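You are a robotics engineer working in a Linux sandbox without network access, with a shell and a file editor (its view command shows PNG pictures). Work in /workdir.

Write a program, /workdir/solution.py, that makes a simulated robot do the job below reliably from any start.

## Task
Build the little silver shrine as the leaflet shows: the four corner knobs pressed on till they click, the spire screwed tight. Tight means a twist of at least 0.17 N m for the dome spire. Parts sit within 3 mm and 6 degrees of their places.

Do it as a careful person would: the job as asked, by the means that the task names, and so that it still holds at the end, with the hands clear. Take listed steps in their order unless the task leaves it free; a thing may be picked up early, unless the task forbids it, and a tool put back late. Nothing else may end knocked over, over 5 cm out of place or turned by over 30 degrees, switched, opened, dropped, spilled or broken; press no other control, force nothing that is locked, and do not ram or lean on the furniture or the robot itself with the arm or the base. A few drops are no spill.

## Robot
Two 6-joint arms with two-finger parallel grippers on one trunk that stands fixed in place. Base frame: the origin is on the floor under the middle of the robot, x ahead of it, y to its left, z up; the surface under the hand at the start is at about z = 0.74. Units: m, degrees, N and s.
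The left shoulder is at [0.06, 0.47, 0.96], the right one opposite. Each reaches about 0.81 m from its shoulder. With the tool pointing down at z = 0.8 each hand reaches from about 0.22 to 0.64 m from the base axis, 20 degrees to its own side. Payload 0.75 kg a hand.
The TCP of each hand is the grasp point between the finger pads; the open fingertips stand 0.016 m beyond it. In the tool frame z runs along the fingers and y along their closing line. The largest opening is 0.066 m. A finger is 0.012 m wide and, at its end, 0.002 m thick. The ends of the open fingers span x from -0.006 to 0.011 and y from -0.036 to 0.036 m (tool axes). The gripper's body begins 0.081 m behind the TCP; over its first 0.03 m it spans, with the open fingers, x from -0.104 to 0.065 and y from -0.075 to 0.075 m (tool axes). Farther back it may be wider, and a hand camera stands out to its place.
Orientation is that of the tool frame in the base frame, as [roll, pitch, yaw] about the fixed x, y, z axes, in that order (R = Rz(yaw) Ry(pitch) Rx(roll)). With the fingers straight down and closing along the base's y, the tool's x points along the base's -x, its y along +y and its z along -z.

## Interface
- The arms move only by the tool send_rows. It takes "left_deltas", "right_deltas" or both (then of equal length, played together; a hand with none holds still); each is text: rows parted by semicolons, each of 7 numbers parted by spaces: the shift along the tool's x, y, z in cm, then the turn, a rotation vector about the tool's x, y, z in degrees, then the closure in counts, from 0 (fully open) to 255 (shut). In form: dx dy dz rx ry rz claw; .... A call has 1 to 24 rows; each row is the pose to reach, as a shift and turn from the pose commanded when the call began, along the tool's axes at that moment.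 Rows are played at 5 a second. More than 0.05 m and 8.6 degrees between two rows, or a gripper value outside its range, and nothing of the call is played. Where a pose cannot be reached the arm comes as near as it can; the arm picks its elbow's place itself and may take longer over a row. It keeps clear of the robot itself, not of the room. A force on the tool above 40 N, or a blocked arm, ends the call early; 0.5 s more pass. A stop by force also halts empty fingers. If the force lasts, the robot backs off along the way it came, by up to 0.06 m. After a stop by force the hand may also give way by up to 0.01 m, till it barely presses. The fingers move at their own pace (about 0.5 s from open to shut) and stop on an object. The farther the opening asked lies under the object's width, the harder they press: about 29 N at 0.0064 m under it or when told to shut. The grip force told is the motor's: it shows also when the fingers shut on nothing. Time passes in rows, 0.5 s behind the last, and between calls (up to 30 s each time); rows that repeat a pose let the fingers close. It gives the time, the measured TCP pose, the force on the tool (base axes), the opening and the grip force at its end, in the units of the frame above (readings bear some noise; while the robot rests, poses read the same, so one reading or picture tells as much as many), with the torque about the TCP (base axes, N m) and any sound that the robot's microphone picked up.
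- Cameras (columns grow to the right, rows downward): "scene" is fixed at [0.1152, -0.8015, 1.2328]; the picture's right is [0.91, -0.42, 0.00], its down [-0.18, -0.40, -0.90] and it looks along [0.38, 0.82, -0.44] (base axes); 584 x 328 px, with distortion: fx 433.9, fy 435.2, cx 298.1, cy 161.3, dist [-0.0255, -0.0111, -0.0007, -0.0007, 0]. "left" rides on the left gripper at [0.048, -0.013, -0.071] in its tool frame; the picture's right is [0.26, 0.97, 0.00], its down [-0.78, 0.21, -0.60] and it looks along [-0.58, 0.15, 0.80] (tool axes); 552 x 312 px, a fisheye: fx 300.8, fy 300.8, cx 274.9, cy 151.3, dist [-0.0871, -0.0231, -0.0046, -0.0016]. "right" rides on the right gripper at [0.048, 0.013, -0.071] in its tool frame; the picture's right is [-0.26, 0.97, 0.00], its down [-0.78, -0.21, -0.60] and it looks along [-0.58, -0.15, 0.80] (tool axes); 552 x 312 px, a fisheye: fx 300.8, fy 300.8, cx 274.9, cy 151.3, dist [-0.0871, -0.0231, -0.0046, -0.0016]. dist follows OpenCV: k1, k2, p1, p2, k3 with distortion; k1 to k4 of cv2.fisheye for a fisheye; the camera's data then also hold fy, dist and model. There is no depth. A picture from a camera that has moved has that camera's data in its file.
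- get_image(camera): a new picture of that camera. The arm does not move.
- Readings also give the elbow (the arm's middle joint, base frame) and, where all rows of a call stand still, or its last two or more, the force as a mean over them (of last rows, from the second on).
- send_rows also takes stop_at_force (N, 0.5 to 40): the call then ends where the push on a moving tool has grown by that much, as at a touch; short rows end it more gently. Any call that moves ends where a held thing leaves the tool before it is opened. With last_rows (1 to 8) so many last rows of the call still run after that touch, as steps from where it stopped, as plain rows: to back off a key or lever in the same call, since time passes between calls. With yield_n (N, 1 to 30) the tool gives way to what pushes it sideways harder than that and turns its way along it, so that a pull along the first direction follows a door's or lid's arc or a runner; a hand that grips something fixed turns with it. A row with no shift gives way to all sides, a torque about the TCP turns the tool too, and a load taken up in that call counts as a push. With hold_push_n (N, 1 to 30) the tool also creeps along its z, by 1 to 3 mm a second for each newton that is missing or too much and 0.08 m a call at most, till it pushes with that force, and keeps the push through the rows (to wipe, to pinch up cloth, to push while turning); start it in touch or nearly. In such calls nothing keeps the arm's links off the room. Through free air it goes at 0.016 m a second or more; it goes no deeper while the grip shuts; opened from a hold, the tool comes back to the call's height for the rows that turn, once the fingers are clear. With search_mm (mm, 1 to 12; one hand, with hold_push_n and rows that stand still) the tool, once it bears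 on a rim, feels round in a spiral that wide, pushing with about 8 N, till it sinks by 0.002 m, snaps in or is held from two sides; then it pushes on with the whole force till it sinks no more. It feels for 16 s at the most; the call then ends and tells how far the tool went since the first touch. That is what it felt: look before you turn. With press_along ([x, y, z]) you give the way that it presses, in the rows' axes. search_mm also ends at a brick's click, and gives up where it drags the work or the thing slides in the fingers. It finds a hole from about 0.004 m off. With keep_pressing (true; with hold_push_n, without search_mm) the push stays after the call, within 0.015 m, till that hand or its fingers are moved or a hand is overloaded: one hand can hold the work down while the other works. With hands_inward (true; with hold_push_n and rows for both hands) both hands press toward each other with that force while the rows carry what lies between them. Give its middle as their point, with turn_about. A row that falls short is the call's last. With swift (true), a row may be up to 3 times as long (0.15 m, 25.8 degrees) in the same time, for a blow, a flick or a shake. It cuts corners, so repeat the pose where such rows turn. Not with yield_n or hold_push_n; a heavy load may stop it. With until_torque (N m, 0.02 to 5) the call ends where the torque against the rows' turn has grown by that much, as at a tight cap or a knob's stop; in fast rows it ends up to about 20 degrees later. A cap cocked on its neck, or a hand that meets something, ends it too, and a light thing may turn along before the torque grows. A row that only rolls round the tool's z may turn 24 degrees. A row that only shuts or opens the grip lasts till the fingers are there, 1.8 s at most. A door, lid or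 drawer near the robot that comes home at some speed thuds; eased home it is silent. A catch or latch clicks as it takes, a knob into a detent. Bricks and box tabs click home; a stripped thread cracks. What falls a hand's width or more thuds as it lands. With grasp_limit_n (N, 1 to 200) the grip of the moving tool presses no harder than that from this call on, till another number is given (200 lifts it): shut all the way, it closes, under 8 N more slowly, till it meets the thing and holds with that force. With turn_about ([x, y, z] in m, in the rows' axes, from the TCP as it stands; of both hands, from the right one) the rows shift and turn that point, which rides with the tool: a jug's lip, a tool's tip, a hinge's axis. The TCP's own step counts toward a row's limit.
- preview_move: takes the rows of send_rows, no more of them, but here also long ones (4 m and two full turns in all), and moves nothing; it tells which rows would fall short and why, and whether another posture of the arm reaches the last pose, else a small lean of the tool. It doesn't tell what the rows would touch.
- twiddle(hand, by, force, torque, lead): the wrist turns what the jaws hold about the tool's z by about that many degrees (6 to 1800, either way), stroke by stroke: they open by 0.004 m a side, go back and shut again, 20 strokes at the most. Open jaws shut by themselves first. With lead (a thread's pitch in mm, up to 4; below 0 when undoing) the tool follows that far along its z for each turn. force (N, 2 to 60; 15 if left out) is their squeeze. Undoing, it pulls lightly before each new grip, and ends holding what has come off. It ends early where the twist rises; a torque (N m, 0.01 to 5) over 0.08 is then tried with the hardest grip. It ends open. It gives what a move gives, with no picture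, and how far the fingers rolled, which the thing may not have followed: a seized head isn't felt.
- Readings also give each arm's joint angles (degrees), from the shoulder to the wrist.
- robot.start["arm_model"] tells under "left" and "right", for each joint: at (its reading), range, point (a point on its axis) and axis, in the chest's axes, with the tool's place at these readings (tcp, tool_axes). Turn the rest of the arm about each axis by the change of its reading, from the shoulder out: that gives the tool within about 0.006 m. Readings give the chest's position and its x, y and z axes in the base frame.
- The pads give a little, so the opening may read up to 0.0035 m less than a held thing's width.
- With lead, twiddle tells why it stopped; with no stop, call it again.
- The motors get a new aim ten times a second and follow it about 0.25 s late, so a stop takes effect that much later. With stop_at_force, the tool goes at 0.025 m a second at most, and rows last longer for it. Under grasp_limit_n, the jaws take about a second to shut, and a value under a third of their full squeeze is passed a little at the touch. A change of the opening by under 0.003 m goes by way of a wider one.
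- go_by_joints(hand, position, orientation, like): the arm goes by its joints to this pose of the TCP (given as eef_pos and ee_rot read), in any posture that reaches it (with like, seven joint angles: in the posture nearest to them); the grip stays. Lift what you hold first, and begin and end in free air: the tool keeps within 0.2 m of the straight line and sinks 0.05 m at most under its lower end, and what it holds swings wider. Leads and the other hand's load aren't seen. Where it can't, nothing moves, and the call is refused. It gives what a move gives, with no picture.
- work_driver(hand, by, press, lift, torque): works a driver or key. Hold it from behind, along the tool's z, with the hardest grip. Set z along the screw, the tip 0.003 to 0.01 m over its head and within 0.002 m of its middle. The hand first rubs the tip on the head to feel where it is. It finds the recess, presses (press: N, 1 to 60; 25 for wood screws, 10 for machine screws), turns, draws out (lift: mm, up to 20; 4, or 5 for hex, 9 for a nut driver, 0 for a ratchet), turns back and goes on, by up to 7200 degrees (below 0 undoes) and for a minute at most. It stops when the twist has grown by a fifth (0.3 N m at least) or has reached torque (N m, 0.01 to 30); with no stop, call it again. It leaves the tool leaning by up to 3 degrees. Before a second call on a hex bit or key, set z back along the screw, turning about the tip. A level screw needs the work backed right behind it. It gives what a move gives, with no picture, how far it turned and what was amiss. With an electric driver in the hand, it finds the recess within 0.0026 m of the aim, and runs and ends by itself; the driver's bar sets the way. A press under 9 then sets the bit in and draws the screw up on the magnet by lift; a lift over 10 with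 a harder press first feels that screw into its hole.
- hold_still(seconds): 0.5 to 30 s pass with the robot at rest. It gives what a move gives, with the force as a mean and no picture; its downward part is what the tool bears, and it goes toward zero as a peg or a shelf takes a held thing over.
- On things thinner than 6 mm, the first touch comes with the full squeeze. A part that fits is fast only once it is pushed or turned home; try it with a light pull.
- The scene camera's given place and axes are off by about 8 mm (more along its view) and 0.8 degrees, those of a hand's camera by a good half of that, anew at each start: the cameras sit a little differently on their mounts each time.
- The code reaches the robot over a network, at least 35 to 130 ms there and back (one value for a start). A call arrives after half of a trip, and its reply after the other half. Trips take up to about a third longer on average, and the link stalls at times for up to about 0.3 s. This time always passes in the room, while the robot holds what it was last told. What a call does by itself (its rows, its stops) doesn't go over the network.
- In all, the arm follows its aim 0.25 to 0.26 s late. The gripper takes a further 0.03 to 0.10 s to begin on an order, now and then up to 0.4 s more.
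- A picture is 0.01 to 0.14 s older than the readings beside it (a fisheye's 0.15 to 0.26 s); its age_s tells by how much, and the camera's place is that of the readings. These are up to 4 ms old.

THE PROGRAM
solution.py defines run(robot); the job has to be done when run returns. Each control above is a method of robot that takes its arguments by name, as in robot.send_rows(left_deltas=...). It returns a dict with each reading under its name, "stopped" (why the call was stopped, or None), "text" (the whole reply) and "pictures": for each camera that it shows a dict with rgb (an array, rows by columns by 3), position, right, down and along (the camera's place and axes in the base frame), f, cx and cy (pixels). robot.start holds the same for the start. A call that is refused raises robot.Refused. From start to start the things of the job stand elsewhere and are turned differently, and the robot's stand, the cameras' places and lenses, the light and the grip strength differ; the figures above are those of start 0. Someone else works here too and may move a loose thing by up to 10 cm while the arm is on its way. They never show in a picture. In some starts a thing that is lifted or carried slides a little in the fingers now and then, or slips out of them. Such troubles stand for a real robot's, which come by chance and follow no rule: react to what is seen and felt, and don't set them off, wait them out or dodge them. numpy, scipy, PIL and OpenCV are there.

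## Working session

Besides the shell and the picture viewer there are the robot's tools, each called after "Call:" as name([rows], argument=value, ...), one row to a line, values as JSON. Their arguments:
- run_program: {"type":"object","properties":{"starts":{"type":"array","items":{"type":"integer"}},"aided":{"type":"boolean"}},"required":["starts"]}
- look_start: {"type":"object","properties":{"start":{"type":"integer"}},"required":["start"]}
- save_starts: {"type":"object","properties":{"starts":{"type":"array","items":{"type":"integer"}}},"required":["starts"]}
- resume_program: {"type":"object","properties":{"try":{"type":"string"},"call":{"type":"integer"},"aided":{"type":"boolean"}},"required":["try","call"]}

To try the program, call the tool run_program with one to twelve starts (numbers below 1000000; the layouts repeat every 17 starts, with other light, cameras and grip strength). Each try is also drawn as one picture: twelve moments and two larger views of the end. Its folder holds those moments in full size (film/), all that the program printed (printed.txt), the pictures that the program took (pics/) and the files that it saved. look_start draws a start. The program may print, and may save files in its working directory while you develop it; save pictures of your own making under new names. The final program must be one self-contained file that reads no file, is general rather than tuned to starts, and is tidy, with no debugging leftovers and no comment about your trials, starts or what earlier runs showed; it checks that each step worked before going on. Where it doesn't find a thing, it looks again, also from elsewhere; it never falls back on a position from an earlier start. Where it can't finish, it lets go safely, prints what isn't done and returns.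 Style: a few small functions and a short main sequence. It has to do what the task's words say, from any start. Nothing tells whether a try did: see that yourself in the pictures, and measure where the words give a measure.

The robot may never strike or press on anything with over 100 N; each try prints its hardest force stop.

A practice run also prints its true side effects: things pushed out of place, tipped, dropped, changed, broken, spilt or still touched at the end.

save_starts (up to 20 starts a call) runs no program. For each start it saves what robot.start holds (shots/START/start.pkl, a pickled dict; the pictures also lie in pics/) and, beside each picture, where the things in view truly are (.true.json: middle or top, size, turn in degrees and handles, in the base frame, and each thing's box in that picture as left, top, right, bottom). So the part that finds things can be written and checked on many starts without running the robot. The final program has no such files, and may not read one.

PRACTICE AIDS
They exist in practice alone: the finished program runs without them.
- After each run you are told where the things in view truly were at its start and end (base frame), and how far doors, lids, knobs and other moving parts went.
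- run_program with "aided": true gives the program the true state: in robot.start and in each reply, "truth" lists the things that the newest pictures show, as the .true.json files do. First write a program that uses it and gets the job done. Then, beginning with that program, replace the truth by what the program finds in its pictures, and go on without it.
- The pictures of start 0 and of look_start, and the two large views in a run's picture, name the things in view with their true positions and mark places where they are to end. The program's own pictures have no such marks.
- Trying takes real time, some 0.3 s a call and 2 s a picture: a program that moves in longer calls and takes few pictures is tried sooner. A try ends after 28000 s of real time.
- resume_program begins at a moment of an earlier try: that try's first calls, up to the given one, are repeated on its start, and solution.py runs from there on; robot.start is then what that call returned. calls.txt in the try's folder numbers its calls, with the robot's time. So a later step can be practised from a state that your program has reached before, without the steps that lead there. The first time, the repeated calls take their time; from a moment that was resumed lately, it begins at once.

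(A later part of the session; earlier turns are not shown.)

```bash
cd /workdir; cat src/d_arm.py src/e_parts.py src/f_calibration.py src/g_bench.py src/h_planning.py
```

```text
# -------------------------------------------------------------------- arms

UPPER_ARM, ELBOW_OFFSET, FOREARM, HAND = 0.3059, 11.31 * DEG, 0.300, 0.1997
JOINT_RANGE = np.array([[-165, -100, 34, -165, 12, -168], [165, 67, 172, 165, 122, 168]]) * DEG
JOINT_SAG = np.array([0, 1.25, 0.5, 0, 0, 0]) * DEG
JOINT_FRICTION = np.array([0.12, 1.15, 0.45, 0.14, 0.22, 0.18]) * DEG
FULL_OPENING = 0.0661


class Arm:
    """One arm. Its poses are true ones: the readings put right by the joints' offsets."""

    def __init__(self, robot, side):
        self.robot, self.side = robot, side
        self.sign = 1 if side == "right" else -1
        self.shoulder = np.add(robot.start["arm_model"][side]["point"][1], robot.start["chest position"])
        self.offsets = np.array([0, 1.0, 0, 0, 0, 0]) * DEG
        self.base_error = np.zeros(3)
        self.mount = nominal_mount(self.sign)
        self.claw = 0
        self.aim = self.load = self.hold = self.grasp = None
        self.note(robot.start)

    def forward(self, q):
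        elbow = UPPER_ARM * np.array([np.sin(q[1] + ELBOW_OFFSET), 0, np.cos(q[1] + ELBOW_OFFSET)])
        return (shift(self.shoulder) @ turn(q[0] * Z) @ shift(elbow) @ turn((q[1] + q[2]) * Y)
                @ shift(FOREARM * Z) @ turn(q[3] * Z) @ turn(q[4] * Y) @ turn(q[5] * Z) @ shift(HAND * Z))

    def backward(self, pose):
        wrist = pose[:3, 3] - HAND * pose[:3, 2] - self.shoulder
        cosine = (wrist @ wrist - UPPER_ARM ** 2 - FOREARM ** 2) / (2 * UPPER_ARM * FOREARM)
        bend = np.arccos(np.clip(cosine, -1, 1))
        swing = np.arctan2(wrist[1], wrist[0])
        upper = (np.arctan2(length(wrist[:2]), wrist[2])
                 - np.arctan2(FOREARM * np.sin(bend), UPPER_ARM + FOREARM * np.cos(bend)))
        rest = (turn(swing * Z) @ turn((upper + bend) * Y)).T @ pose
        return np.array([swing, upper - ELBOW_OFFSET, bend + ELBOW_OFFSET, np.arctan2(rest[1, 2], rest[0, 2]),
                         np.arccos(np.clip(rest[2, 2], -1, 1)), np.arctan2(rest[2, 1], -rest[2, 0])])

    def true_pose(self, q):
        return shift(self.base_error) @ self.forward(q + self.offsets)

    def joints_for(self, pose):
        return self.backward(shift(-self.base_error) @ pose) - self.offsets

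    def room(self, pose):
        """How far the nearest joint is from its limit at this pose; below zero, it is out of reach."""
        q = self.joints_for(pose)
        return min((q - JOINT_RANGE[0]).min(), (JOINT_RANGE[1] - q).min())

    def note(self, reply):
        self.reply = reply
        pose = shift(reply[self.side + "_eef_pos"])
        pose[:3, :3] = Rotation.from_euler("xyz", reply[self.side + "_ee_rot"], degrees=True).as_matrix()
        self.q = self.backward(pose)
        self.tool = self.true_pose(self.q)
        self.opening = reply[self.side + "_gripper_width"]
        self.force = np.array(reply[self.side + "_contact_force"])
        return reply

    def take_aim(self, q=None):
        """Gives the motors an absolute aim, as the rows count from an aim that a stop leaves unknown."""
        self.aim = self.q - JOINT_SAG if q is None else q
        pose = self.forward(self.aim)
        angles = Rotation.from_matrix(pose[:3, :3]).as_euler("xyz", degrees=True)
        self.note(self.robot.go_by_joints(hand=self.side, position=pose[:3, 3].tolist(), orientation=angles.tolist()))

    def send(self, aims, **options):
        """Plays motor aims as rows, and tells whether the call ran to its end."""
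        origin = inverse(self.forward(self.aim))
        steps = [origin @ self.forward(q) for q in aims]
        rows = [" ".join(f"{value:.4f}" for value in (*step[:3, 3] * 100, *turn_of(step) / DEG)) for step in steps]
        text = ";".join(f"{row} {self.claw}" for row in rows)
        reply = self.note(self.robot.send_rows(**{self.side + "_deltas": text}, **options))
        self.aim = self.q if reply["stopped"] else aims[-1]
        return not reply["stopped"]

    def follow(self, path, rest=0, **options):
        """Moves through joint angles, aiming beyond them by what sag and friction hold back."""
        if self.aim is None:
            self.take_aim()
        aims, lag = [self.aim], self.q - self.aim
        for before, q in zip([self.q] + list(path), path):
            way = np.sign(q - before)
            needed = JOINT_SAG - way * JOINT_FRICTION
            lag = np.where((abs(q - before) > 0.03 * DEG) & (way * (lag - needed) > 0), needed, lag)
            step = step_to(self.forward(aims[-1]), self.forward(q - lag))
            pieces = int(max(length(step[:3]) / 0.046, length(step[3:]) / (8 * DEG))) + 1
            aims += list(np.linspace(aims[-1], q - lag, pieces + 1)[1:])
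        aims = aims[1:] + aims[-1:] * rest
        return all(self.send(aims[first:first + 24], **options) for first in range(0, len(aims), 24))

    def through(self, poses):
        """Joint angles, a row apart, that lead straight from pose to pose."""
        path = [self.q]
        for q in map(self.joints_for, poses):
            tools = [self.forward(angles) for angles in np.linspace(path[-1], q, 9)]
            steps = np.array([step_to(a, b) for a, b in zip(tools, tools[1:])])
            count = 8 * max(length(steps[:, :3]).max() / 0.04, length(steps[:, 3:]).max() / (7.5 * DEG))
            path += list(np.linspace(path[-1], q, int(count + 0.99) + 1)[1:])
        return path[1:] or [q]

    def slide(self, goal, pace=0.02, **options):
        """Goes to a pose on a straight line, by pace a row."""
        step = step_to(self.tool, goal)
        count = int(max(length(step[:3]) / pace, length(step[3:]) / (6 * DEG))) + 1
        return self.follow([self.joints_for(nudge(self.tool, step * k / count)) for k in range(1, count + 1)], **options)

    def trim(self, goal, point):
        """Brings a point of the tool over its place at the goal by the wrist alone, which has the least friction."""
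        def miss(wrist):
            tool = self.true_pose(np.r_[self.q[:3], wrist])
            return np.r_[(apply(tool, point) - apply(goal, point)) / [0.2 * MM, 0.2 * MM, 3 * MM],
                         turn_of(tool @ inverse(goal)) / [2 * DEG, 2 * DEG, 0.5 * DEG]]

        for _ in range(3):
            if length(miss(self.q[3:])[[0, 1, 5]]) < 3:
                break
            wrist = least_squares(miss, self.q[3:]).x
            change = np.where(abs(wrist - self.q[3:]) > 0.1 * DEG, wrist - self.q[3:], 0)
            self.follow([self.q + np.r_[0, 0, 0, change] * share for share in (0.5, 1)], rest=1)

    def set_opening(self, opening, **options):
        self.claw = int(np.clip(round(255 * (1 - opening / FULL_OPENING)), 0, 255))
        self.follow([self.q], **options)

    def viewing(self, point, orientation, distance):
        """The tool's pose from which the point shows at that distance, just above the fingertips."""
        sight = self.mount[:3, 3] + distance * unit(np.array([-0.42, -0.11 * self.sign, 0.9]))
        return shift(point) @ orientation @ shift(-sight)

    def bearing(self, point):
        """The compass direction from the shoulder to a point."""
        return np.arctan2(point[1] - self.shoulder[1], point[0] - self.shoulder[0])

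    def look(self):
        return Picture(self.robot.get_image(camera=self.side)["pictures"][self.side], self)



# ------------------------------------------------------------------- parts
# Each part's frame stands on the middle of its foot. The plinth's steps are at its -y side.

class Kind:
    """A kind of part, its places on the plinth (x, y, z, yaw) and how deep it goes in or over there.

    A grip is the pads' height on the part, the width there and how far they may close from the plate's
    face (degrees), or None for any way round.
    """

    def __init__(self, name, shape, places, depth=0, grips=(), round=True):
        self.name, self.shape, self.depth, self.grips, self.round = name, shape, depth * MM, grips, round
        self.places = [shift(np.array(place[:3]) * MM) @ turn(place[3] * DEG * Z) for place in places]
        self.low, self.high = shape.points.min(0), shape.points.max(0)


CORNERS = [(x, y) for y in (37, -37) for x in (-47, 47)]

PLINTH = Kind("plinth", Shape(
    "silver",
    [block(70, 60, 0, 8), block(60, 50, 8, 22), block(66, 56, 22, 26), block(22, 14, 0, 10, y=-64),
     block(22, 8.8, 10, 18, y=-58.8), lathe((2.9, 26), (2.9, 35), y=-4.5), block(23.4, 5, 26, 38, y=41)]
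    + [block(5, 16.3, 26, 38, x=x) for x in (-51.5, 51.5)]
    + [lathe((10.2, 26), (10.2, 38), x=x, y=y) for x, y in CORNERS],
    [rectangle(21, 2.4, 38, y=41)] + [rectangle(2.4, 13.9, 38, x=x) for x in (-51.5, 51.5)]
    + [ring(5.6, 38, x, y) for x, y in CORNERS], spacing=2.5, creases=True),
    [(0, 0, 0, 0)], round=False)

SEAT = Kind("lotus seat", Shape(
    "gold", [lathe((20.6, 0), (20.6, 3.5), (17.5, 6)), lathe((17.5, 6), (21.2, 15), (21.2, 17.9), (17.4, 19.2))],
    [ring(17.4, 19.2)], spacing=2),
    [(0, -4.5, 26, 0)], 9, [(12, 41.5, None)])

PANEL = Kind("arched panel", Shape(
    "gold", [plate(1.8, (20, 0), (20, 13)), plate(1.8, (29, 13), (29, 53.7), (22.3, 71.7), (0, 87))], spacing=2),
    [(0, 41, 26, 0)], 12, [(58, 4, 0), (42, 58, 90)], round=False)

RAILING = Kind("side railing", Shape(
    "gold", [plate(1.7, (13, 0), (13, 13)), plate(1.7, (22, 13), (22, 36), (0, 45.3))]),
    [(x, 0, 26, 90) for x in (-51.5, 51.5)], 12, [(27, 4, 0), (27, 44, 90)], round=False)

PILLAR = Kind("pillar", Shape(
    "silver", [lathe((5.1, 0), (5.1, 10.2)), lathe((9.7, 10.2), (9.7, 15.1), (7.4, 17.1)), lathe((7.4, 15), (7.4, 90.4)),
               lathe((7.4, 90.4), (9.9, 94.5), (9.9, 99)), lathe((3, 99), (3, 111.2), (1.2, 114.1))], [ring(9.9, 99)]),
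    [(x, y, 28, 0) for x, y in CORNERS], 10, [(76, 16, None)])

ROOF = Kind("roof", Shape(
    "silver", [block(66.4, 56.3, 0, 4.6), lathe((25.3, 4.6), (25.3, 20)), lathe((2.9, 20), (2.9, 69))],
    [ring(4.1, 4.6, x, y) for x, y in CORNERS] + [ring(25.3, 20)], spacing=2.5),
    [(0, 0, 127, 0)], 15, [(13, 51, None)], round=False)

KNOB = Kind("corner knob", Shape(
    "gold", [lathe((8.1, 0), (8.1, 11.2), (4.7, 15.1)), lathe((4.7, 15.1), (6.2, 18.5), (1.1, 27))], spacing=1),
    [(x, y, 131.5, 0) for x, y in CORNERS], 10.5, [(8.5, 16, None)])

DOME = Kind("dome", Shape(
    "silver", [lathe((24.5, 0), (28.7, 6.3), (28.4, 17.7), (21.6, 27), (11.8, 35)), lathe((11.8, 35), (11.3, 38.1))],
    [ring(11.3, 38.1), ring(3.6, 38.1)], spacing=2),
    [(0, 0, 147, 0)], 49, [(10, 57, None)])

SPIRE = Kind("spire", Shape(
    "gold", [lathe((12.8, 0), (12.8, 12.9), (6.6, 14.9)), lathe((6.6, 14.9), (10.9, 24.5), (1, 50.1))]),
    [(0, 0, 185, 0)], 11, [(9, 25, None)])

LEAFLET = [SEAT, PANEL, RAILING, PILLAR, ROOF, KNOB, DOME, SPIRE]


class Part:
    """One part where it is believed to be. Once it is built in, place is its pose on the plinth."""

    def __init__(self, kind, pose, place=None):
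        self.kind, self.pose, self.place = kind, pose, place

    def cloud(self):
        return apply(self.pose, self.kind.shape.cloud)

# ------------------------------------------------------------- calibration

def find_mount(arm, pictures):
    """Finds the camera's place on the hand from the outline of the open fingers."""
    fingers = Shape("dark", [finger_corners(FULL_OPENING, side, FINGER[:2]) / MM for side in (-1, 1)], spacing=1)
    fingers.weight[fingers.points[:, 2] < -0.030] = 0
    rgb = np.mean([picture.rgb for picture in pictures], 0)
    first = pictures[0]
    mean = Picture({"rgb": rgb, "f": first.focal[0], "fy": first.focal[1], "cx": first.centre[0],
                    "cy": first.centre[1], "dist": first.distortion[-2::-1]}, arm)
    mean.free[:] = 1
    nominal = nominal_mount(arm.sign)
    fits = [Fit(mean, fingers, shift(depth * MM * nominal[:3, 2]), [6 * MM] * 3 + [0.4 * DEG] * 3, reach=30,
                camera=nominal, spreads=(6, 4, 3, 2, 1.5, 1.2), masked=False) for depth in (-6, 0, 6)]
    best = max(fits, key=lambda fit: fit.score)
    arm.mount = inverse(best.pose) @ nominal
    return best


def find_offsets(arms, sightings, places):
    """Finds the joints' offsets from sightings (picture, landmark's name, its pose in the camera's frame).

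    places holds a guess of each landmark's pose, and is put right.
    """
    names = sorted({name for _, name, _ in sightings})
    guesses = [places[name] for name in names]
    expected = np.tile(np.r_[0, 1.0 * DEG, np.zeros(7)], len(arms))
    scale = np.r_[np.tile([0.7 * DEG, 0.7 * DEG, 0.7 * DEG, 2 * DEG, 2 * DEG, 2 * DEG, 2 * MM, 2 * MM, 5 * MM], len(arms)),
                  np.tile([0.05, 0.05, 1 * MM, 0.3 * DEG, 0.3 * DEG, 0.3], len(names))]

    def misses(scaled):
        values = scaled * scale
        for arm, part in zip(arms, (values[:len(expected)] + expected).reshape(-1, 9)):
            arm.offsets, arm.base_error = part[:6], part[6:]
        for name, guess, step in zip(names, guesses, values[len(expected):].reshape(-1, 6)):
            places[name] = nudge(guess, step)
        errors = [step_to(inverse(picture.pose) @ places[name], seen)
                  / (np.array([MM, MM, 1.5 * MM, 0.6 * DEG, 0.6 * DEG, 0.4 * DEG]) * max(1, length(seen[:3, 3]) / 0.22) ** 2)
                  for picture, name, seen in sightings]
        return np.r_[np.ravel(errors), scaled]

    result = misses(least_squares(misses, np.zeros(len(scale)), loss="soft_l1", max_nfev=25).x)
    for arm in arms:
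        arm.note(arm.reply)
    return result[:-len(scale)].reshape(-1, 6)



# ------------------------------------------------------------------- bench

HAND_BODY = Shape("dark", [block(30, 75, -115, -81), block(52, 26, -150, -100, x=-52), block(15, 28, -100, -62, x=51),
                           block(38, 38, -235, -115)], spacing=40)
HAND_FINGER = Shape("dark", [finger_corners(0, 1, pair) / MM for pair in (FINGER[:2], FINGER[1:])]
                    + [block(30, 19, -81, -62, y=24)], spacing=40)
HAND_CORNERS, FINGER_CORNERS = np.vstack(HAND_BODY.solids), np.vstack(HAND_FINGER.solids)
EASEL_SLOPE = 0.4


class Bench:
    """What is known of the work place: the parts, their holders, the board and the easel behind it."""

    def __init__(self):
        self.parts = []
        self.holders = np.zeros((0, 3))
        self.board = np.array([[0.2, -0.6], [0.7, 0.3]])
        self.easel = 0.7

    @property
    def plinth(self):
        return next(part for part in self.parts if part.kind is PLINTH)

    def built(self):
        return [part for part in self.parts if part.place is not None]

    def loose(self, kind=None):
        return [part for part in self.parts if part.place is None and kind in (None, part.kind)]

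    def move_shrine(self, pose):
        for part in self.built():
            part.pose = pose @ part.place

    def on_board(self, points, margin=0.0):
        return ((points[..., :2] > self.board[0] - margin) & (points[..., :2] < self.board[1] + margin)).all(-1)

    def ground(self, points, margin=0.0):
        return np.where(self.on_board(points, margin), TRAY_TOP, TABLE_TOP)

    def obstacles(self, parts):
        (x0, y0), (x1, y1) = self.board
        corners = np.array([[x0, y0, TRAY_TOP], [x1, y0, TRAY_TOP], [x1, y1, TRAY_TOP], [x0, y1, TRAY_TOP]])
        rim = [np.linspace(a, b, 150) for a, b in zip(corners, np.roll(corners, 1, 0))]
        return np.vstack([self.holders] + rim + [part.cloud() for part in parts])

    def others(self, part):
        return self.obstacles([other for other in self.parts if other is not part])

    def gaps(self, tool, opening, points, level=0.0):
        """How far the hand keeps from the points and the easel, and how far above the ground it stays."""
        local = apply(inverse(tool), points)
        local = local[(abs(local - [-0.02, 0, -0.11]) < [0.11, 0.11, 0.15]).all(1)]
        folded = np.c_[local[:, 0], abs(local[:, 1]) - opening / 2, local[:, 2]]
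        finger = FINGER_CORNERS + opening / 2 * Y
        corners = apply(tool, np.vstack([finger, finger * [1, -1, 1], HAND_CORNERS]))
        easel = self.easel + EASEL_SLOPE * (corners[:, 2] - TABLE_TOP) - corners[:, 0]
        floor = np.maximum(self.ground(corners, 3 * MM), level)
        unknown = ~self.on_board(corners, 0.02) & (length(corners[:, :2] - tool[:2, 3]) > 0.07)
        return (np.r_[np.minimum(HAND_BODY.gap(local), HAND_FINGER.gap(folded)), easel - 0.01],
                (corners[:, 2] - np.where(unknown, TABLE_TOP + 0.09, floor)).min())


# ---------------------------------------------------------------- planning

SPINS = [turn(k * 15 * DEG * Z) for k in range(24)]
LEANS = [0] + [sign * lean * DEG for lean in (8, 16, 24, 31, 37, 43, 48, 54, 62, 76, 90) for sign in (1, -1)]
PAD_X = 2.5 * MM
HOVER = 0.045


class Grasp:
    """A way to hold a part: the tool's pose in the part's frame, the point between the pads, and the width there."""

    def __init__(self, tool, point, width, cost):
        self.tool, self.point, self.width, self.cost = tool, point, width, cost
        self.wide, self.ajar = (min(width + extra, FULL_OPENING) for extra in (16 * MM, 7 * MM))

    def spun(self, spin):
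        return Grasp(spin @ self.tool, self.point, self.width, self.cost)


def grasps(kind):
    """The grasps of a kind, the plainest first, each with the spins about the part's axis that it allows."""
    for lean in LEANS:
        for height, width, across in kind.grips:
            for depth in (10, 13.5):
                tool = (shift(height * MM * Z) @ turn((across or 0) * DEG * Z) @ turn((np.pi + lean) * Y)
                        @ shift([-PAD_X, 0, -depth * MM]))
                cost = (lean / (16 * DEG)) ** 2 + 2 * (depth > 10) + 3 * bool(across)
                yield Grasp(tool, height * MM * Z, width * MM, cost), range(0, 24, 1 if across is None else 12)


def pose_cost(bench, arm, tool, opening, points, rise, level=0.0):
    """How awkward it is to come down to this pose from so high; infinite where it can't be done."""
    if tool[2, 2] > -0.55:
        return np.inf
    room = min(arm.room(tool), arm.room(shift(rise * Z) @ tool))
    if room < 0:
        return np.inf
    gaps, height = bench.gaps(tool, opening, points, level)
    if gaps.min() < 2 * MM or height < 0.5 * MM:
        return np.inf
    crowding = 3 * np.log1p((np.clip(1 - gaps / (12 * MM), 0, 1) ** 2).sum())
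    return (crowding + max(0, 3 - height / MM) + max(0, 2 - room / (5 * DEG)) ** 2 + (arm.joints_for(tool)[5] / 3) ** 2
            + (np.arccos(min(1, -tool[2, 2])) / (25 * DEG)) ** 2)


def put_costs(bench, arm, kind, grasp, goal, points, spins=range(24)):
    """The cost of setting the part down at the goal, for each spin of the grasp."""
    level = apply(goal, kind.shape.cloud)[:, 2].min()
    costs = np.full(24, np.inf)
    for spin in spins:
        costs[spin] = pose_cost(bench, arm, goal @ SPINS[spin] @ grasp.tool, grasp.ajar, points, kind.depth + 0.025, level)
    return costs


def plan_move(bench, arm, part, goals, around_part=None, around_goal=None):
    """The cheapest (cost, grasp, goal) by which the arm takes the part to one of the goals."""
    around_part = bench.others(part) if around_part is None else around_part
    around_goal = around_part if around_goal is None else around_goal
    best = np.inf, None, None
    for grasp, spins in grasps(part.kind):
        if grasp.cost >= best[0]:
            continue
        pick = np.full(24, np.inf)
        for spin in spins:
            pick[spin] = pose_cost(bench, arm, part.pose @ SPINS[spin] @ grasp.tool, grasp.wide, around_part, HOVER)
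        for goal in goals if grasp.cost + pick.min() < best[0] else ():
            put = put_costs(bench, arm, part.kind, grasp, goal, around_goal, spins)
            total = grasp.cost + pick + (put.min() if part.kind.round else np.minimum(put, np.roll(put, 12)))
            if total.min() < best[0]:
                best = total.min(), grasp.spun(SPINS[total.argmin()]), goal
    return best


def lifted(arm, pose, height):
    """The pose raised to a height, and drawn toward the shoulder as far as the arm needs."""
    raised = shift(max(0, height - pose[2, 3]) * Z) @ pose
    inward = unit((arm.shoulder - pose[:3, 3]) * [1, 1, 0])
    return max((shift(inward * back) @ raised for back in np.arange(0, 0.15, 0.01)),
               key=lambda candidate: min(arm.room(candidate), 0))


def plan_way(bench, arm, goal):
    """Joint angles that lead to a pose, over everything on the bench."""
    points, load = bench.others(arm.load), arm.load

    def clearance(tool):
        gaps, height = bench.gaps(tool, arm.opening, points)
        if load is not None:
            local = apply(inverse(tool @ arm.hold), points)
            gaps = np.r_[gaps, np.maximum(load.kind.low - local, local - load.kind.high).max(1).min()]
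        return min(gaps.min(), height)

    ends = arm.tool, goal
    margins = [min(clearance(end) - 2 * MM, 0.02) for end in ends]
    hang = 0.02 if load is None else max(0.02, apply(arm.hold, load.kind.shape.cloud)[:, 2].max())
    lowest = 0.835 + hang if length(goal[:2, 3] - arm.tool[:2, 3]) > 0.04 else 0
    ways = []
    for height in (lowest, *np.arange(max(lowest, 0.85) + 0.03, 1.13, 0.03)):
        way = arm.through([lifted(arm, end, height) for end in ends] + [goal])
        tools = [arm.true_pose(q) for a, b in zip([arm.q] + way, way) for q in ((a + b) / 2, b)]
        spare = min(clearance(tool) - min(0.02, *(margin + 0.2 * length(tool[:2, 3] - end[:2, 3])
                                                  for margin, end in zip(margins, ends))) for tool in tools)
        if spare > 0:
            return way
        ways.append((spare, way))
    return max(ways, key=lambda entry: entry[0])[1]
```

```bash
cd /workdir; cat hook.py x_truth.py x_exp1.py dev.py sh.py s1.py build.py
```

```text
# ---- development only
import pickle, time
np.set_printoptions(precision=2, suppress=True, linewidth=200)
LOG = []
def vec(T): return np.r_[T[:3,3]/MM, turn_of(T)/DEG]
def extra(r): return [l for l in r['text'].split('\n') if l and not l.startswith(('left_','right_','chest','time_s','left j','right j','truth','stops so far','stopped in'))]
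def tag(name, **kw): LOG.append(dict(call='tag', name=name, n=LOG[-1].get('n', 0), reply=LOG[-1]['reply'], **kw))
def slim(r, n):
    r = dict(r); r['pictures'] = {k: dict(v) for k, v in r.get('pictures', {}).items()}
    for k, v in r['pictures'].items(): cv2.imwrite('p%04d_%s.png' % (n, k), np.asarray(v.pop('rgb'), np.uint8)[..., ::-1])
    return r
class Tap:
    def __init__(s, robot): s.robot = robot; s.start = robot.start; s.Refused = robot.Refused; s.n = 0; LOG.append(dict(call='start', reply=slim(robot.start, 0)))
    def __getattr__(s, name):
        def call(**kw):
            s.n += 1
            r = getattr(s.robot, name)(**kw); LOG.append(dict(call=name, n=s.n, args=kw, reply=slim(r, s.n)))
            e = extra(r)
            if name != 'get_image' and (e or r.get('stopped')): say('   #%d' % s.n, name, r.get('stopped'), e)
            return r
        return call
_look = Arm.look
def look(self):
    p = _look(self); LOG[-1].update(side=self.side, q=self.q, opening=self.opening, offsets=self.offsets, base=self.base_error, mount=self.mount); p.n = LOG[-1]['n']; return p
Arm.look = look
def logged(main):
    def run(robot):
        t = time.process_time()
        try: main(Tap(robot))
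        finally:
            print('cpu', round(time.process_time() - t, 1), 'calls', LOG[-1].get('n')); pickle.dump(LOG, open('log.pkl', 'wb'))
    return run
KINDS={'plinth':PLINTH,'seat':SEAT,'panel':PANEL,'railing':RAILING,'pillar':PILLAR,'roof':ROOF,'knob':KNOB,'dome':DOME,'spire':SPIRE}
def truth_bench(things, off=np.zeros(3)):
    b = Bench()
    for t in things:
        k = KINDS.get(t['name'].split()[-1])
        if k is None: continue
        P = shift(np.add(t['centre'], off)) @ turn(t['yaw']*DEG*Z) @ turn(t['tilt']*DEG*Y) @ shift(-t['size'][2]/2*Z)
        if k is PLINTH: P = P @ shift([0, .009, 0])
        b.parts.append(Part(k, P, np.eye(4) if k is PLINTH else None))
    c = np.mean([p.pose[:2, 3] for p in b.loose(PILLAR)], 0) + [.05, .17]
    b.board = np.array([c - [.155, .315], c + [.155, .315]]); b.easel = max(p.pose[0, 3] for p in b.parts) + .035
    b.holders = np.vstack([apply(p.pose, (ring(14, 10) if p.kind is PILLAR else np.vstack([np.linspace([-24, y, 11], [24, y, 11], 12) for y in (-7, 7)]))*MM) for p in b.parts if p.kind in (PILLAR, PANEL, RAILING)])
    return b
DEV = open('dev.txt', 'w')
def say(*a): print('[%s]' % LOG[-1].get('n', ''), *a, file=DEV, flush=True)
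U6 = np.array([MM]*3 + [DEG]*3)
def slack_about(point, pose, sigmas):
    lever = np.eye(6); lever[:3, 3:] = np.cross(np.eye(3), pose[:3, 3] - point).T
    return lever @ np.diag((np.array(sigmas)*U6)**2) @ lever.T
def claw_for(w): return int(np.clip(round(255*(1 - w/FULL_OPENING)), 0, 255))
def travel(b, a, goal, rest=2): return a.follow(plan_way(b, a, goal), rest=rest)
def screens(b, part): return [(o.kind.shape, o.pose) for o in b.parts if o is not part and length(o.pose[:2,3]-part.pose[:2,3]) < .13]
def true_of(pic_reply, kind, near):
    T = [t for t in pic_reply.get('truth', []) if KINDS.get(t['name'].split()[-1]) is kind]
    if T: t = min(T, key=lambda t: length(np.array(t['centre']) - near)); return t['centre'], t['yaw'], t['tilt'], t['foot_top_z']
def look(b, a):
    p = a.look()
    if a.load is not None: a.load.pose = a.tool @ a.hold
    return p
def see_held(a, p, sig):
    f = Fit(p, a.load.kind.shape, a.hold, slack_about(apply(a.hold, a.grasp.point), a.hold, sig), camera=a.mount)
    say('  held %.2f %.2f' % (f.score, f.seen), step_to(a.hold, f.pose)/U6, 'pt', apply(f.pose, a.grasp.point)/MM, 'open %.1f' % (a.opening/MM))
    tag('held', kind=a.load.kind.name, guess=a.hold, pose=f.pose, pic=p.n)
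    if f.score > .3: a.hold = f.pose
    a.load.pose = a.tool @ a.hold
def ease(a, goal, point):
    a.slide(shift(.005*Z) @ goal, pace=.012, rest=1); e0 = apply(a.tool, point) - apply(goal, point); a.trim(shift(.005*Z) @ goal, point); e1 = apply(a.tool, point) - apply(goal, point)
    a.slide(goal, pace=.003, rest=1); say('  ease', e0/MM, e1/MM, (apply(a.tool, point) - apply(goal, point))/MM)
def pick(b, a, part, g):
    a.claw = claw_for(g.wide); travel(b, a, shift(HOVER*Z) @ part.pose @ g.tool); p = look(b, a)
    f = Fit(p, part.kind.shape, part.pose, np.array([6, 6, 2, 1, 1, 2])*U6, reach=20, screens=screens(b, part))
    say('  seen %.2f %.2f' % (f.score, f.seen), step_to(part.pose, f.pose)/U6, true_of(LOG[-1]['reply'], part.kind, part.pose[:3,3]))
    tag('seen', kind=part.kind.name, guess=part.pose, pose=f.pose, pic=p.n)
    if f.score < .3: raise Trouble('not seen')
    part.pose = f.pose; goal = part.pose @ g.tool; pt = apply(inverse(g.tool), g.point)
    a.slide(shift(.028*Z) @ goal); ease(a, goal, pt); hold = inverse(a.tool) @ part.pose
    a.set_opening(0, rest=3); say('  shut %.1f' % (a.opening/MM), a.force, step_to(goal, a.tool)/U6)
    if not -.005 < a.opening - g.width < .002: raise Trouble('missed')
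    a.hold = shift((apply(hold, g.point) - pt)*[1, 0, 1]) @ inverse(g.tool); a.load, a.grasp = part, g
    ok = a.slide(shift(.016*Z) @ a.tool, pace=.008) and a.slide(lifted(a, a.tool, a.tool[2,3] + .03), rest=2)
    if not ok or a.opening < g.width - .005: a.load = None; raise Trouble('dropped')
    see_held(a, look(b, a), [2, 1, 2, 1, 2.5, 1])
def release(b, a, pose):
    a.load.pose = pose; a.load = None; a.set_opening(a.grasp.ajar, rest=2); a.slide(shift(.012*Z) @ a.tool, pace=.006); a.slide(lifted(a, a.tool, a.tool[2,3] + .04), rest=2)
def best_spin(b, a, goal):
    g = Grasp(inverse(a.hold), a.grasp.point, a.grasp.width, 0); k = a.load.kind; S = range(0, 24, 1 if k.round else 12)
    c = put_costs(b, a, k, g, goal, b.others(a.load), S)
    if c.min() == np.inf: c = put_costs(b, a, k, a.grasp, goal, b.others(a.load), S)
    if c.min() == np.inf: raise Trouble('no way to put')
    return SPINS[c.argmin()]
def put_down(b, a, goal):
    goal = goal @ best_spin(b, a, goal); T = goal @ inverse(a.hold)
    travel(b, a, shift(.03*Z) @ T, rest=1); a.slide(shift(.004*Z) @ T, pace=.01, rest=1); a.slide(shift(-.002*Z) @ T, pace=.003, rest=1); say('  put', step_to(T, a.tool)/U6, a.force)
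    P = shift(((a.tool @ a.hold)[:3,3] - goal[:3,3])*[1,1,0]) @ goal; release(b, a, P)
def see_shrine(b, a, p, sig, reach=0):
    roof = [o for o in b.built() if o.kind is ROOF]; m = (roof + [b.plinth])[0]
    f = Fit(p, m.kind.shape, m.pose, np.array(sig)*U6, reach=reach, screens=screens(b, m) + ([(a.load.kind.shape, a.load.pose)] if a.load is not None and length(a.load.pose[:2,3]-m.pose[:2,3]) >= .13 else []))
    say('  shrine %.2f %.2f' % (f.score, f.seen), step_to(m.pose, f.pose)/U6, true_of(LOG[-1]['reply'], PLINTH, m.pose[:3,3]))
    tag('shrine', kind=m.kind.name, guess=m.pose, pose=f.pose, pic=p.n)
    if f.score > .25: b.move_shrine(f.pose @ inverse(m.place))
def builtin(a, rows=2, **kw):
    kw['press_along'] = (a.tool[:3,:3].T @ -Z).round(4).tolist()
    a.send([a.aim]*rows, **kw); a.aim = None
def wiggle(a, point, radius, push):
    q0 = a.aim; T = a.forward(q0); Jm = np.array([(apply(a.forward(q0 + 1e-4*e), point) - apply(T, point))/1e-4 for e in np.eye(6)]).T
    down = a.backward(shift(-push*Z) @ T) - q0; W = np.linalg.pinv(Jm[:2, 3:5])
    aims = [q0 + down + np.r_[0, 0, 0, W @ (radius*min(1, (k+2)/18)*np.array([np.cos(k*np.pi/3.5), np.sin(k*np.pi/3.5)])), 0] for k in range(22)]
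    a.send(aims + [q0 + down]*2)
def insert(b, a, place, method):
    part = a.load; k = part.kind; place = place @ best_spin(b, a, b.plinth.pose @ place)
    goal = lambda h: shift(h*Z) @ b.plinth.pose @ place @ inverse(a.hold)
    gap = lambda: (apply(a.tool, a.hold[:3,3]) - (b.plinth.pose @ place)[:3,3])/MM
    if k is ROOF:
        T = goal(k.depth + .04); travel(b, a, lifted(a, shift(.15*unit(T[:3,0]*[1,1,0])) @ T, 0)); p = look(b, a); see_held(a, p, [1, .5, 1, .5, 1.5, 1]); see_shrine(b, a, p, [3, 3, 2, .7, .7, 1.5], 10)
    travel(b, a, goal(k.depth + .025)); p = look(b, a); see_held(a, p, [1, .5, 1, .5, 1.5, 1])
    if k is not ROOF: see_shrine(b, a, p, [3, 3, 2, .7, .7, 1.5], 10)
    a.slide(goal(k.depth + .008), pace=.008, rest=1); say('  above', gap()); a.trim(goal(k.depth + .008), a.hold[:3,3]); say('  trimmed', gap(), turn_of(a.tool @ inverse(goal(0)))/DEG)
    a.follow([a.q], rest=0); p = look(b, a)
    if k is not ROOF: see_shrine(b, a, p, [1, 1, 1, .4, .4, .6])
    a.trim(goal(k.depth + .008), a.hold[:3,3]); say('  trimmed', gap(), turn_of(a.tool @ inverse(goal(0)))/DEG, a.force)
    a.slide(shift(-(gap()[2]*MM - k.depth + .008)*Z) @ a.tool, pace=.003, rest=1); say('  down', gap(), a.force, 'depth', k.depth/MM)
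    for again in range(3):
        if gap()[2] < k.depth/MM - 4: break
        if method == 0: builtin(a, hold_push_n=8, search_mm=5); say('  search', gap(), a.force, extra(a.reply)); a.take_aim(); say('  resync', gap(), a.force); break
        else: wiggle(a, a.hold[:3,3], (4 + 2*again)*MM, .002); say('  wiggle', gap(), a.force)
    if gap()[2] > 2: a.slide(shift(-(gap()[2]*MM + .004)*Z) @ a.tool, pace=.004, rest=1); say('  home', gap(), a.force)
    look(b, a); say('  truth', true_of(LOG[-1]['reply'], k, a.load.pose[:3,3]))
    if k is SPIRE:
        for again in range(4):
            r = a.note(a.robot.twiddle(hand=a.side, by=900, force=15, torque=.22, lead=1)); a.aim = None; say('  twiddle', gap(), a.force, r['stopped'], extra(r)); look(b, a); say('  truth', true_of(LOG[-1]['reply'], k, a.load.pose[:3,3]), true_of(LOG[-1]['reply'], PLINTH, a.load.pose[:3,3]))
            if r['stopped'] or 'twist' in r['text']: break
    elif k is KNOB or method == 0:
        builtin(a, rows=10, hold_push_n=22 if k is KNOB else 6); say('  pressed', gap(), a.force, extra(a.reply)); a.take_aim(); say('  resync', gap(), a.force)
    else:
        for d in (.01, .01): a.send([a.backward(shift(-d*Z) @ a.forward(a.aim))]*3); say('  own press', gap(), a.force, (a.q - a.aim)/DEG)
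        a.send([a.q - JOINT_SAG]*3); say('  relaxed', gap(), a.force)
    part.place = place; release(b, a, b.plinth.pose @ place); look(b, a); say('  end truth', true_of(LOG[-1]['reply'], k, part.pose[:3,3]), 'wanted', apply(part.pose, k.high[2]/2*Z).round(4).tolist())
def park(b, a): travel(b, a, shift([.27, -.42*a.sign, 1.06]) @ pointing_down(0), rest=0)
STATIONS = {'right': [(.3, -.4), (.45, -.4), (.42, -.15)], 'left': [(.45, .15), (.3, 0)]}
def survey(b, a):
    pics = []
    for i, (x, y) in enumerate(STATIONS[a.side]):
        c = np.array([x, y, 1.0])
        for w in (-100, -35, 35, 100)[::1 - 2*(i % 2)]:
            a.follow(a.through([shift(c) @ pointing_down(a.bearing(c) + w*DEG)]), rest=2); pics.append(a.look())
    return pics
def cal(b, arms):
    S = []; place = b.plinth.pose
    for a in arms:
        tag('survey', side=a.side); pics = survey(b, a); c = place[:3, 3]; be = a.bearing(c); tag('cal', side=a.side)
        for yaw, lean, tw in ((-70,20,0),(0,25,0),(50,10,40),(130,20,-30)):
            for d, more in ((.2,0),(.24,10),(.28,15),(.32,25),(.38,35),(.44,45)):
                P = a.viewing(c + .02*Z, pointing_down(be + yaw*DEG*a.sign, min(lean+more,55)*DEG, be + tw*DEG), d)
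                if a.room(P) > 0 and P[2,3] > .92: break
            else: continue
            travel(b, a, P); pics.append(a.look())
        f = find_mount(a, pics); say(a.side, 'mount', round(f.score, 2), step_to(nominal_mount(a.sign), a.mount)/MM)
        for p in pics:
            f = Fit(p, PLINTH.shape, place, [.02]*3 + [4*DEG]*3, reach=36, spreads=(6,4,3,2,1.3,1.1))
            if f.score > .42 and f.seen > .7: S.append((p, 'plinth', inverse(p.pose) @ f.pose)); say(p.n, round(f.score,2), round(f.seen,2), step_to(place, f.pose)/U6)
        park(b, a)
    places = {'plinth': place}; r = find_offsets(arms, S, places); say(np.abs(r).max(0))
    for a in arms: say(a.offsets/DEG, a.base_error/MM)
    say('plinth', vec(place), vec(places['plinth'])); return (places['plinth'][:3,3] - place[:3,3])*[1,1,0]
def spots(b, arms, part):
    pts = b.others(part); r = length(part.kind.shape.cloud[:, :2]).max(); out = []
    for x in np.arange(b.board[0,0] + r*.75 + .01, b.board[1,0] - r*.75, .015):
        for y in np.arange(b.board[0,1] + r*.75 + .01, b.board[1,1] - r*.75, .015):
            c = np.array([x, y, TRAY_TOP]); free = length(pts[pts[:,2] > TRAY_TOP + .002, :2] - c[:2]).min() - r; ds = length(c[:2] - b.plinth.pose[:2,3])
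            if free > .01: out.append((sum(max(0, length(c[:2] - a.shoulder[:2]) - .54)/.02 for a in arms) + max(0, .05 - free)/.01 + max(0, .19 - ds)/.02, c))
    out.sort(key=lambda e: e[0]); return [shift(c) for _, c in out[:8:3]]
def checkpoint(name, b, arms):
    st = dict(n=max(l.get('n', 0) for l in LOG), parts=[(p.kind.name, p.pose, p.place) for p in b.parts], holders=b.holders, board=b.board, easel=b.easel, arms=[(a.shoulder, a.offsets, a.base_error, a.mount, a.claw, a.aim) for a in arms])
    tag('checkpoint', label=name, state=st); pickle.dump(LOG, open('log.pkl', 'wb'))
@logged
def run(robot):
    A, B = arms = Arm(robot, 'right'), Arm(robot, 'left'); b = truth_bench(robot.start['truth']); method = int(round(b.plinth.pose[0,3]*1000)) % 2; say('method', method, len(b.parts))
    park(b, B); off = cal(b, arms); b = truth_bench(robot.start['truth'], off)
    for k in LEAFLET:
        for place in k.places:
            try:
                checkpoint(k.name, b, arms)
                if not b.loose(k): raise Trouble('none left')
                c, g, _, part = min((plan_move(b, A, p, [b.plinth.pose @ place]) + (p,) for p in b.loose(k)), key=lambda e: e[0])
                if g is None or (k in (ROOF, DOME, SPIRE) and -g.tool[2,2] < .99):
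                    if k in (PANEL, RAILING, PILLAR): raise Trouble('no plan')
                    c, g, goal, a = min((plan_move(b, a, part, spots(b, {a, A}, part)) + (a,) for a in arms), key=lambda e: e[0])
                    if g is None: raise Trouble('no relay')
                    say('== relay', k.name, a.side, 'cost %.1f lean %.0f' % (c, np.arccos(-g.tool[2,2])/DEG), vec(goal))
                    if a is B: park(b, A)
                    try: pick(b, a, part, g); put_down(b, a, goal)
                    finally:
                        if a is B: park(b, B)
                    c, g, _ = plan_move(b, A, part, [b.plinth.pose @ place])
                    if g is None: raise Trouble('no plan after relay')
                say('==', k.name, 'cost %.1f lean %.0f width %.0f' % (c, np.arccos(-g.tool[2,2])/DEG, g.width/MM), 't', A.reply['time_s'])
                pick(b, A, part, g); insert(b, A, place, method)
            except (Trouble, robot.Refused) as e:
                say('TROUBLE', k.name, repr(e)); A.load = B.load = None; A.aim = B.aim = None
                A.set_opening(min(A.opening + .01, FULL_OPENING), rest=2); A.slide(lifted(A, A.tool, A.tool[2,3] + .05))
    park(b, A); say('done t', A.reply['time_s'])
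from lib import *
import pickle,json,glob,time
np.set_printoptions(precision=2,suppress=True,linewidth=200)
def fake(side,start=0):
    class R: pass
    R.start=pickle.load(open(f'/workdir/shots/{start%17}/start.pkl','rb'));return Arm(R,side)
def overlay(pic,items,sc=3,pad=15,camera=None,full=False,text='',**kw):
    cam=pic.pose if camera is None else camera
    T=[Trace(pic,cam,s,p,**kw) for s,p in items];A=np.vstack([t.pixels for t in T]+[np.zeros((0,2))])
    if full or not len(A):x0,y0,x1,y1=0,0,552,312
    else:x0,y0=np.maximum(A.min(0)-pad,0).astype(int);x1,y1=(A.max(0)+pad).astype(int)
    im=cv2.resize(pic.rgb[y0:y1,x0:x1,::-1].astype(np.uint8),None,fx=sc,fy=sc,interpolation=cv2.INTER_CUBIC)
    for t in T:
        for u,o in zip(t.pixels,t.outline):cv2.circle(im,tuple(((u-[x0,y0]+.5)*sc*4-2).astype(int)),3,(255,0,255) if o else (255,128,0),-1,cv2.LINE_AA,2)
    if text:cv2.putText(im,text,(3,14),0,.5,(0,255,255),1)
    return im
def sheet(ims,cols,f='/workdir/v/a.png'):
    h=max(i.shape[0] for i in ims);w=max(i.shape[1] for i in ims);rows=(len(ims)+cols-1)//cols
    M=np.zeros((rows*h,cols*w,3),np.uint8)
    for k,i in enumerate(ims): M[k//cols*h:k//cols*h+i.shape[0],k%cols*w:k%cols*w+i.shape[1]]=i
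    cv2.imwrite(f,M)
def truth(start):
    th={}
    for c in ['scene','left','right']:
        for t in json.load(open(f'/workdir/shots/{start%17}/pics/000_{c}.true.json'))['things']: th[(t['name'],tuple(t['centre']))]=t
    return [th[k] for k in sorted(th)]
def oldpic(arm,p):
    arm.q=arm.backward(np.block([[p['tcp'][1],p['tcp'][0][:,None]],[0,0,0,1]]));arm.opening=p['w'];return Picture(p,arm)
def vec(T):return np.r_[T[:3,3]/MM,turn_of(T)/DEG]
class Run:
    def __init__(s,name):
        s.dir=glob.glob(f'/workdir/runs/{name}')[0];s.L=pickle.load(open(s.dir+'/log.pkl','rb'));s.start=s.L[0]['reply'];s.arms={h:Arm(s,h) for h in('right','left')}
        s.P={l['n']:l for l in s.L if l['call']=='get_image' and 'side' in l};s.final()
    def final(s):
        for l in s.P.values():a=s.arms[l['side']];a.offsets,a.base_error,a.mount=l['offsets'],l['base'],l['mount']
    def pic(s,n):
        l=s.P[n];a=s.arms[l['side']];a.q,a.opening=l['q'],l['opening'];d=dict(l['reply']['pictures'][l['side']]);d['rgb']=cv2.imread(s.dir+'/p%04d_%s.png'%(n,l['side']))[...,::-1];p=Picture(d,a);p.n=n;return p
    def tagged(s):
        out=[];t=None
        for l in s.L:
            if l['call']=='tag':t=l;out.append((l,[]))
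            elif l['call']=='get_image' and out:out[-1][1].append(l['n'])
        return out
KINDS={'plinth':PLINTH,'seat':SEAT,'panel':PANEL,'railing':RAILING,'pillar':PILLAR,'roof':ROOF,'knob':KNOB,'dome':DOME,'spire':SPIRE}
# sh.py run cols scale n[:x0,y0,x1,y1]...
import sys;from dev import *
d=glob.glob(f'/workdir/runs/{sys.argv[1]}')[0];ims=[]
for k in sys.argv[4:]:
    k=k.split(':');i=cv2.imread(glob.glob(d+'/p%04d_*.png'%int(k[0]))[0])
    if len(k)>1: x0,y0,x1,y1=map(int,k[1].split(','));i=i[y0:y1,x0:x1]
    i=cv2.resize(i,None,fx=float(sys.argv[3]),fy=float(sys.argv[3]),interpolation=cv2.INTER_CUBIC);cv2.putText(i,k[0],(3,14),0,0.5,(0,255,255),1);ims.append(i)
sheet(ims,int(sys.argv[2]))
from dev import *
import sys
r=Run(sys.argv[1]);aim={};q={}
def rq(a,rep):
    P=shift(rep[a.side+'_eef_pos']);P[:3,:3]=Rotation.from_euler('xyz',rep[a.side+'_ee_rot'],degrees=True).as_matrix();return a.backward(P)
for l in r.L:
    if l['call']=='tag':
        if l['name']!='side':print('==',l['name'])
        continue
    if l['call'] in('start','get_image'):continue
    A=l['args']
    if l['call']=='go_by_joints':
        h=A['hand'];a=r.arms[h];P=shift(A['position']);P[:3,:3]=Rotation.from_euler('xyz',A['orientation'],degrees=True).as_matrix();aim[h]=a.backward(P);q[h]=rq(a,l['reply']);continue
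    h='right' if 'right_deltas' in A else 'left';a=r.arms[h];rows=np.array([x.split() for x in A[h+'_deltas'].split(';')],float)
    new=a.backward(a.forward(aim[h])@shift(rows[-1,:3]/100)@turn(rows[-1,3:6]*DEG));qq=rq(a,l['reply'])
    if int(sys.argv[2])<=l['n']<=int(sys.argv[3]):print(l['n'],h[0],len(rows),'%.1f'%l['reply']['time_s'],'daim',(new-aim[h])/DEG,'dq',(qq-q[h])/DEG,'lag',(qq-new)/DEG)
    aim[h]=qq if l['reply']['stopped'] else new;q[h]=qq
import sys,glob
# build.py [extra files...]  -> solution.py (src/[a-y]*.py + extras) ; also lib.py without extras
base=''.join(open(f).read() for f in sorted(glob.glob('/workdir/src/[a-y]_*.py')))
open('/workdir/lib.py','w').write(base)
if len(sys.argv)>1 and sys.argv[1]=='lib':sys.exit()
open('/workdir/solution.py','w').write(base+''.join('\n'+open(f).read() for f in sys.argv[1:]))
```

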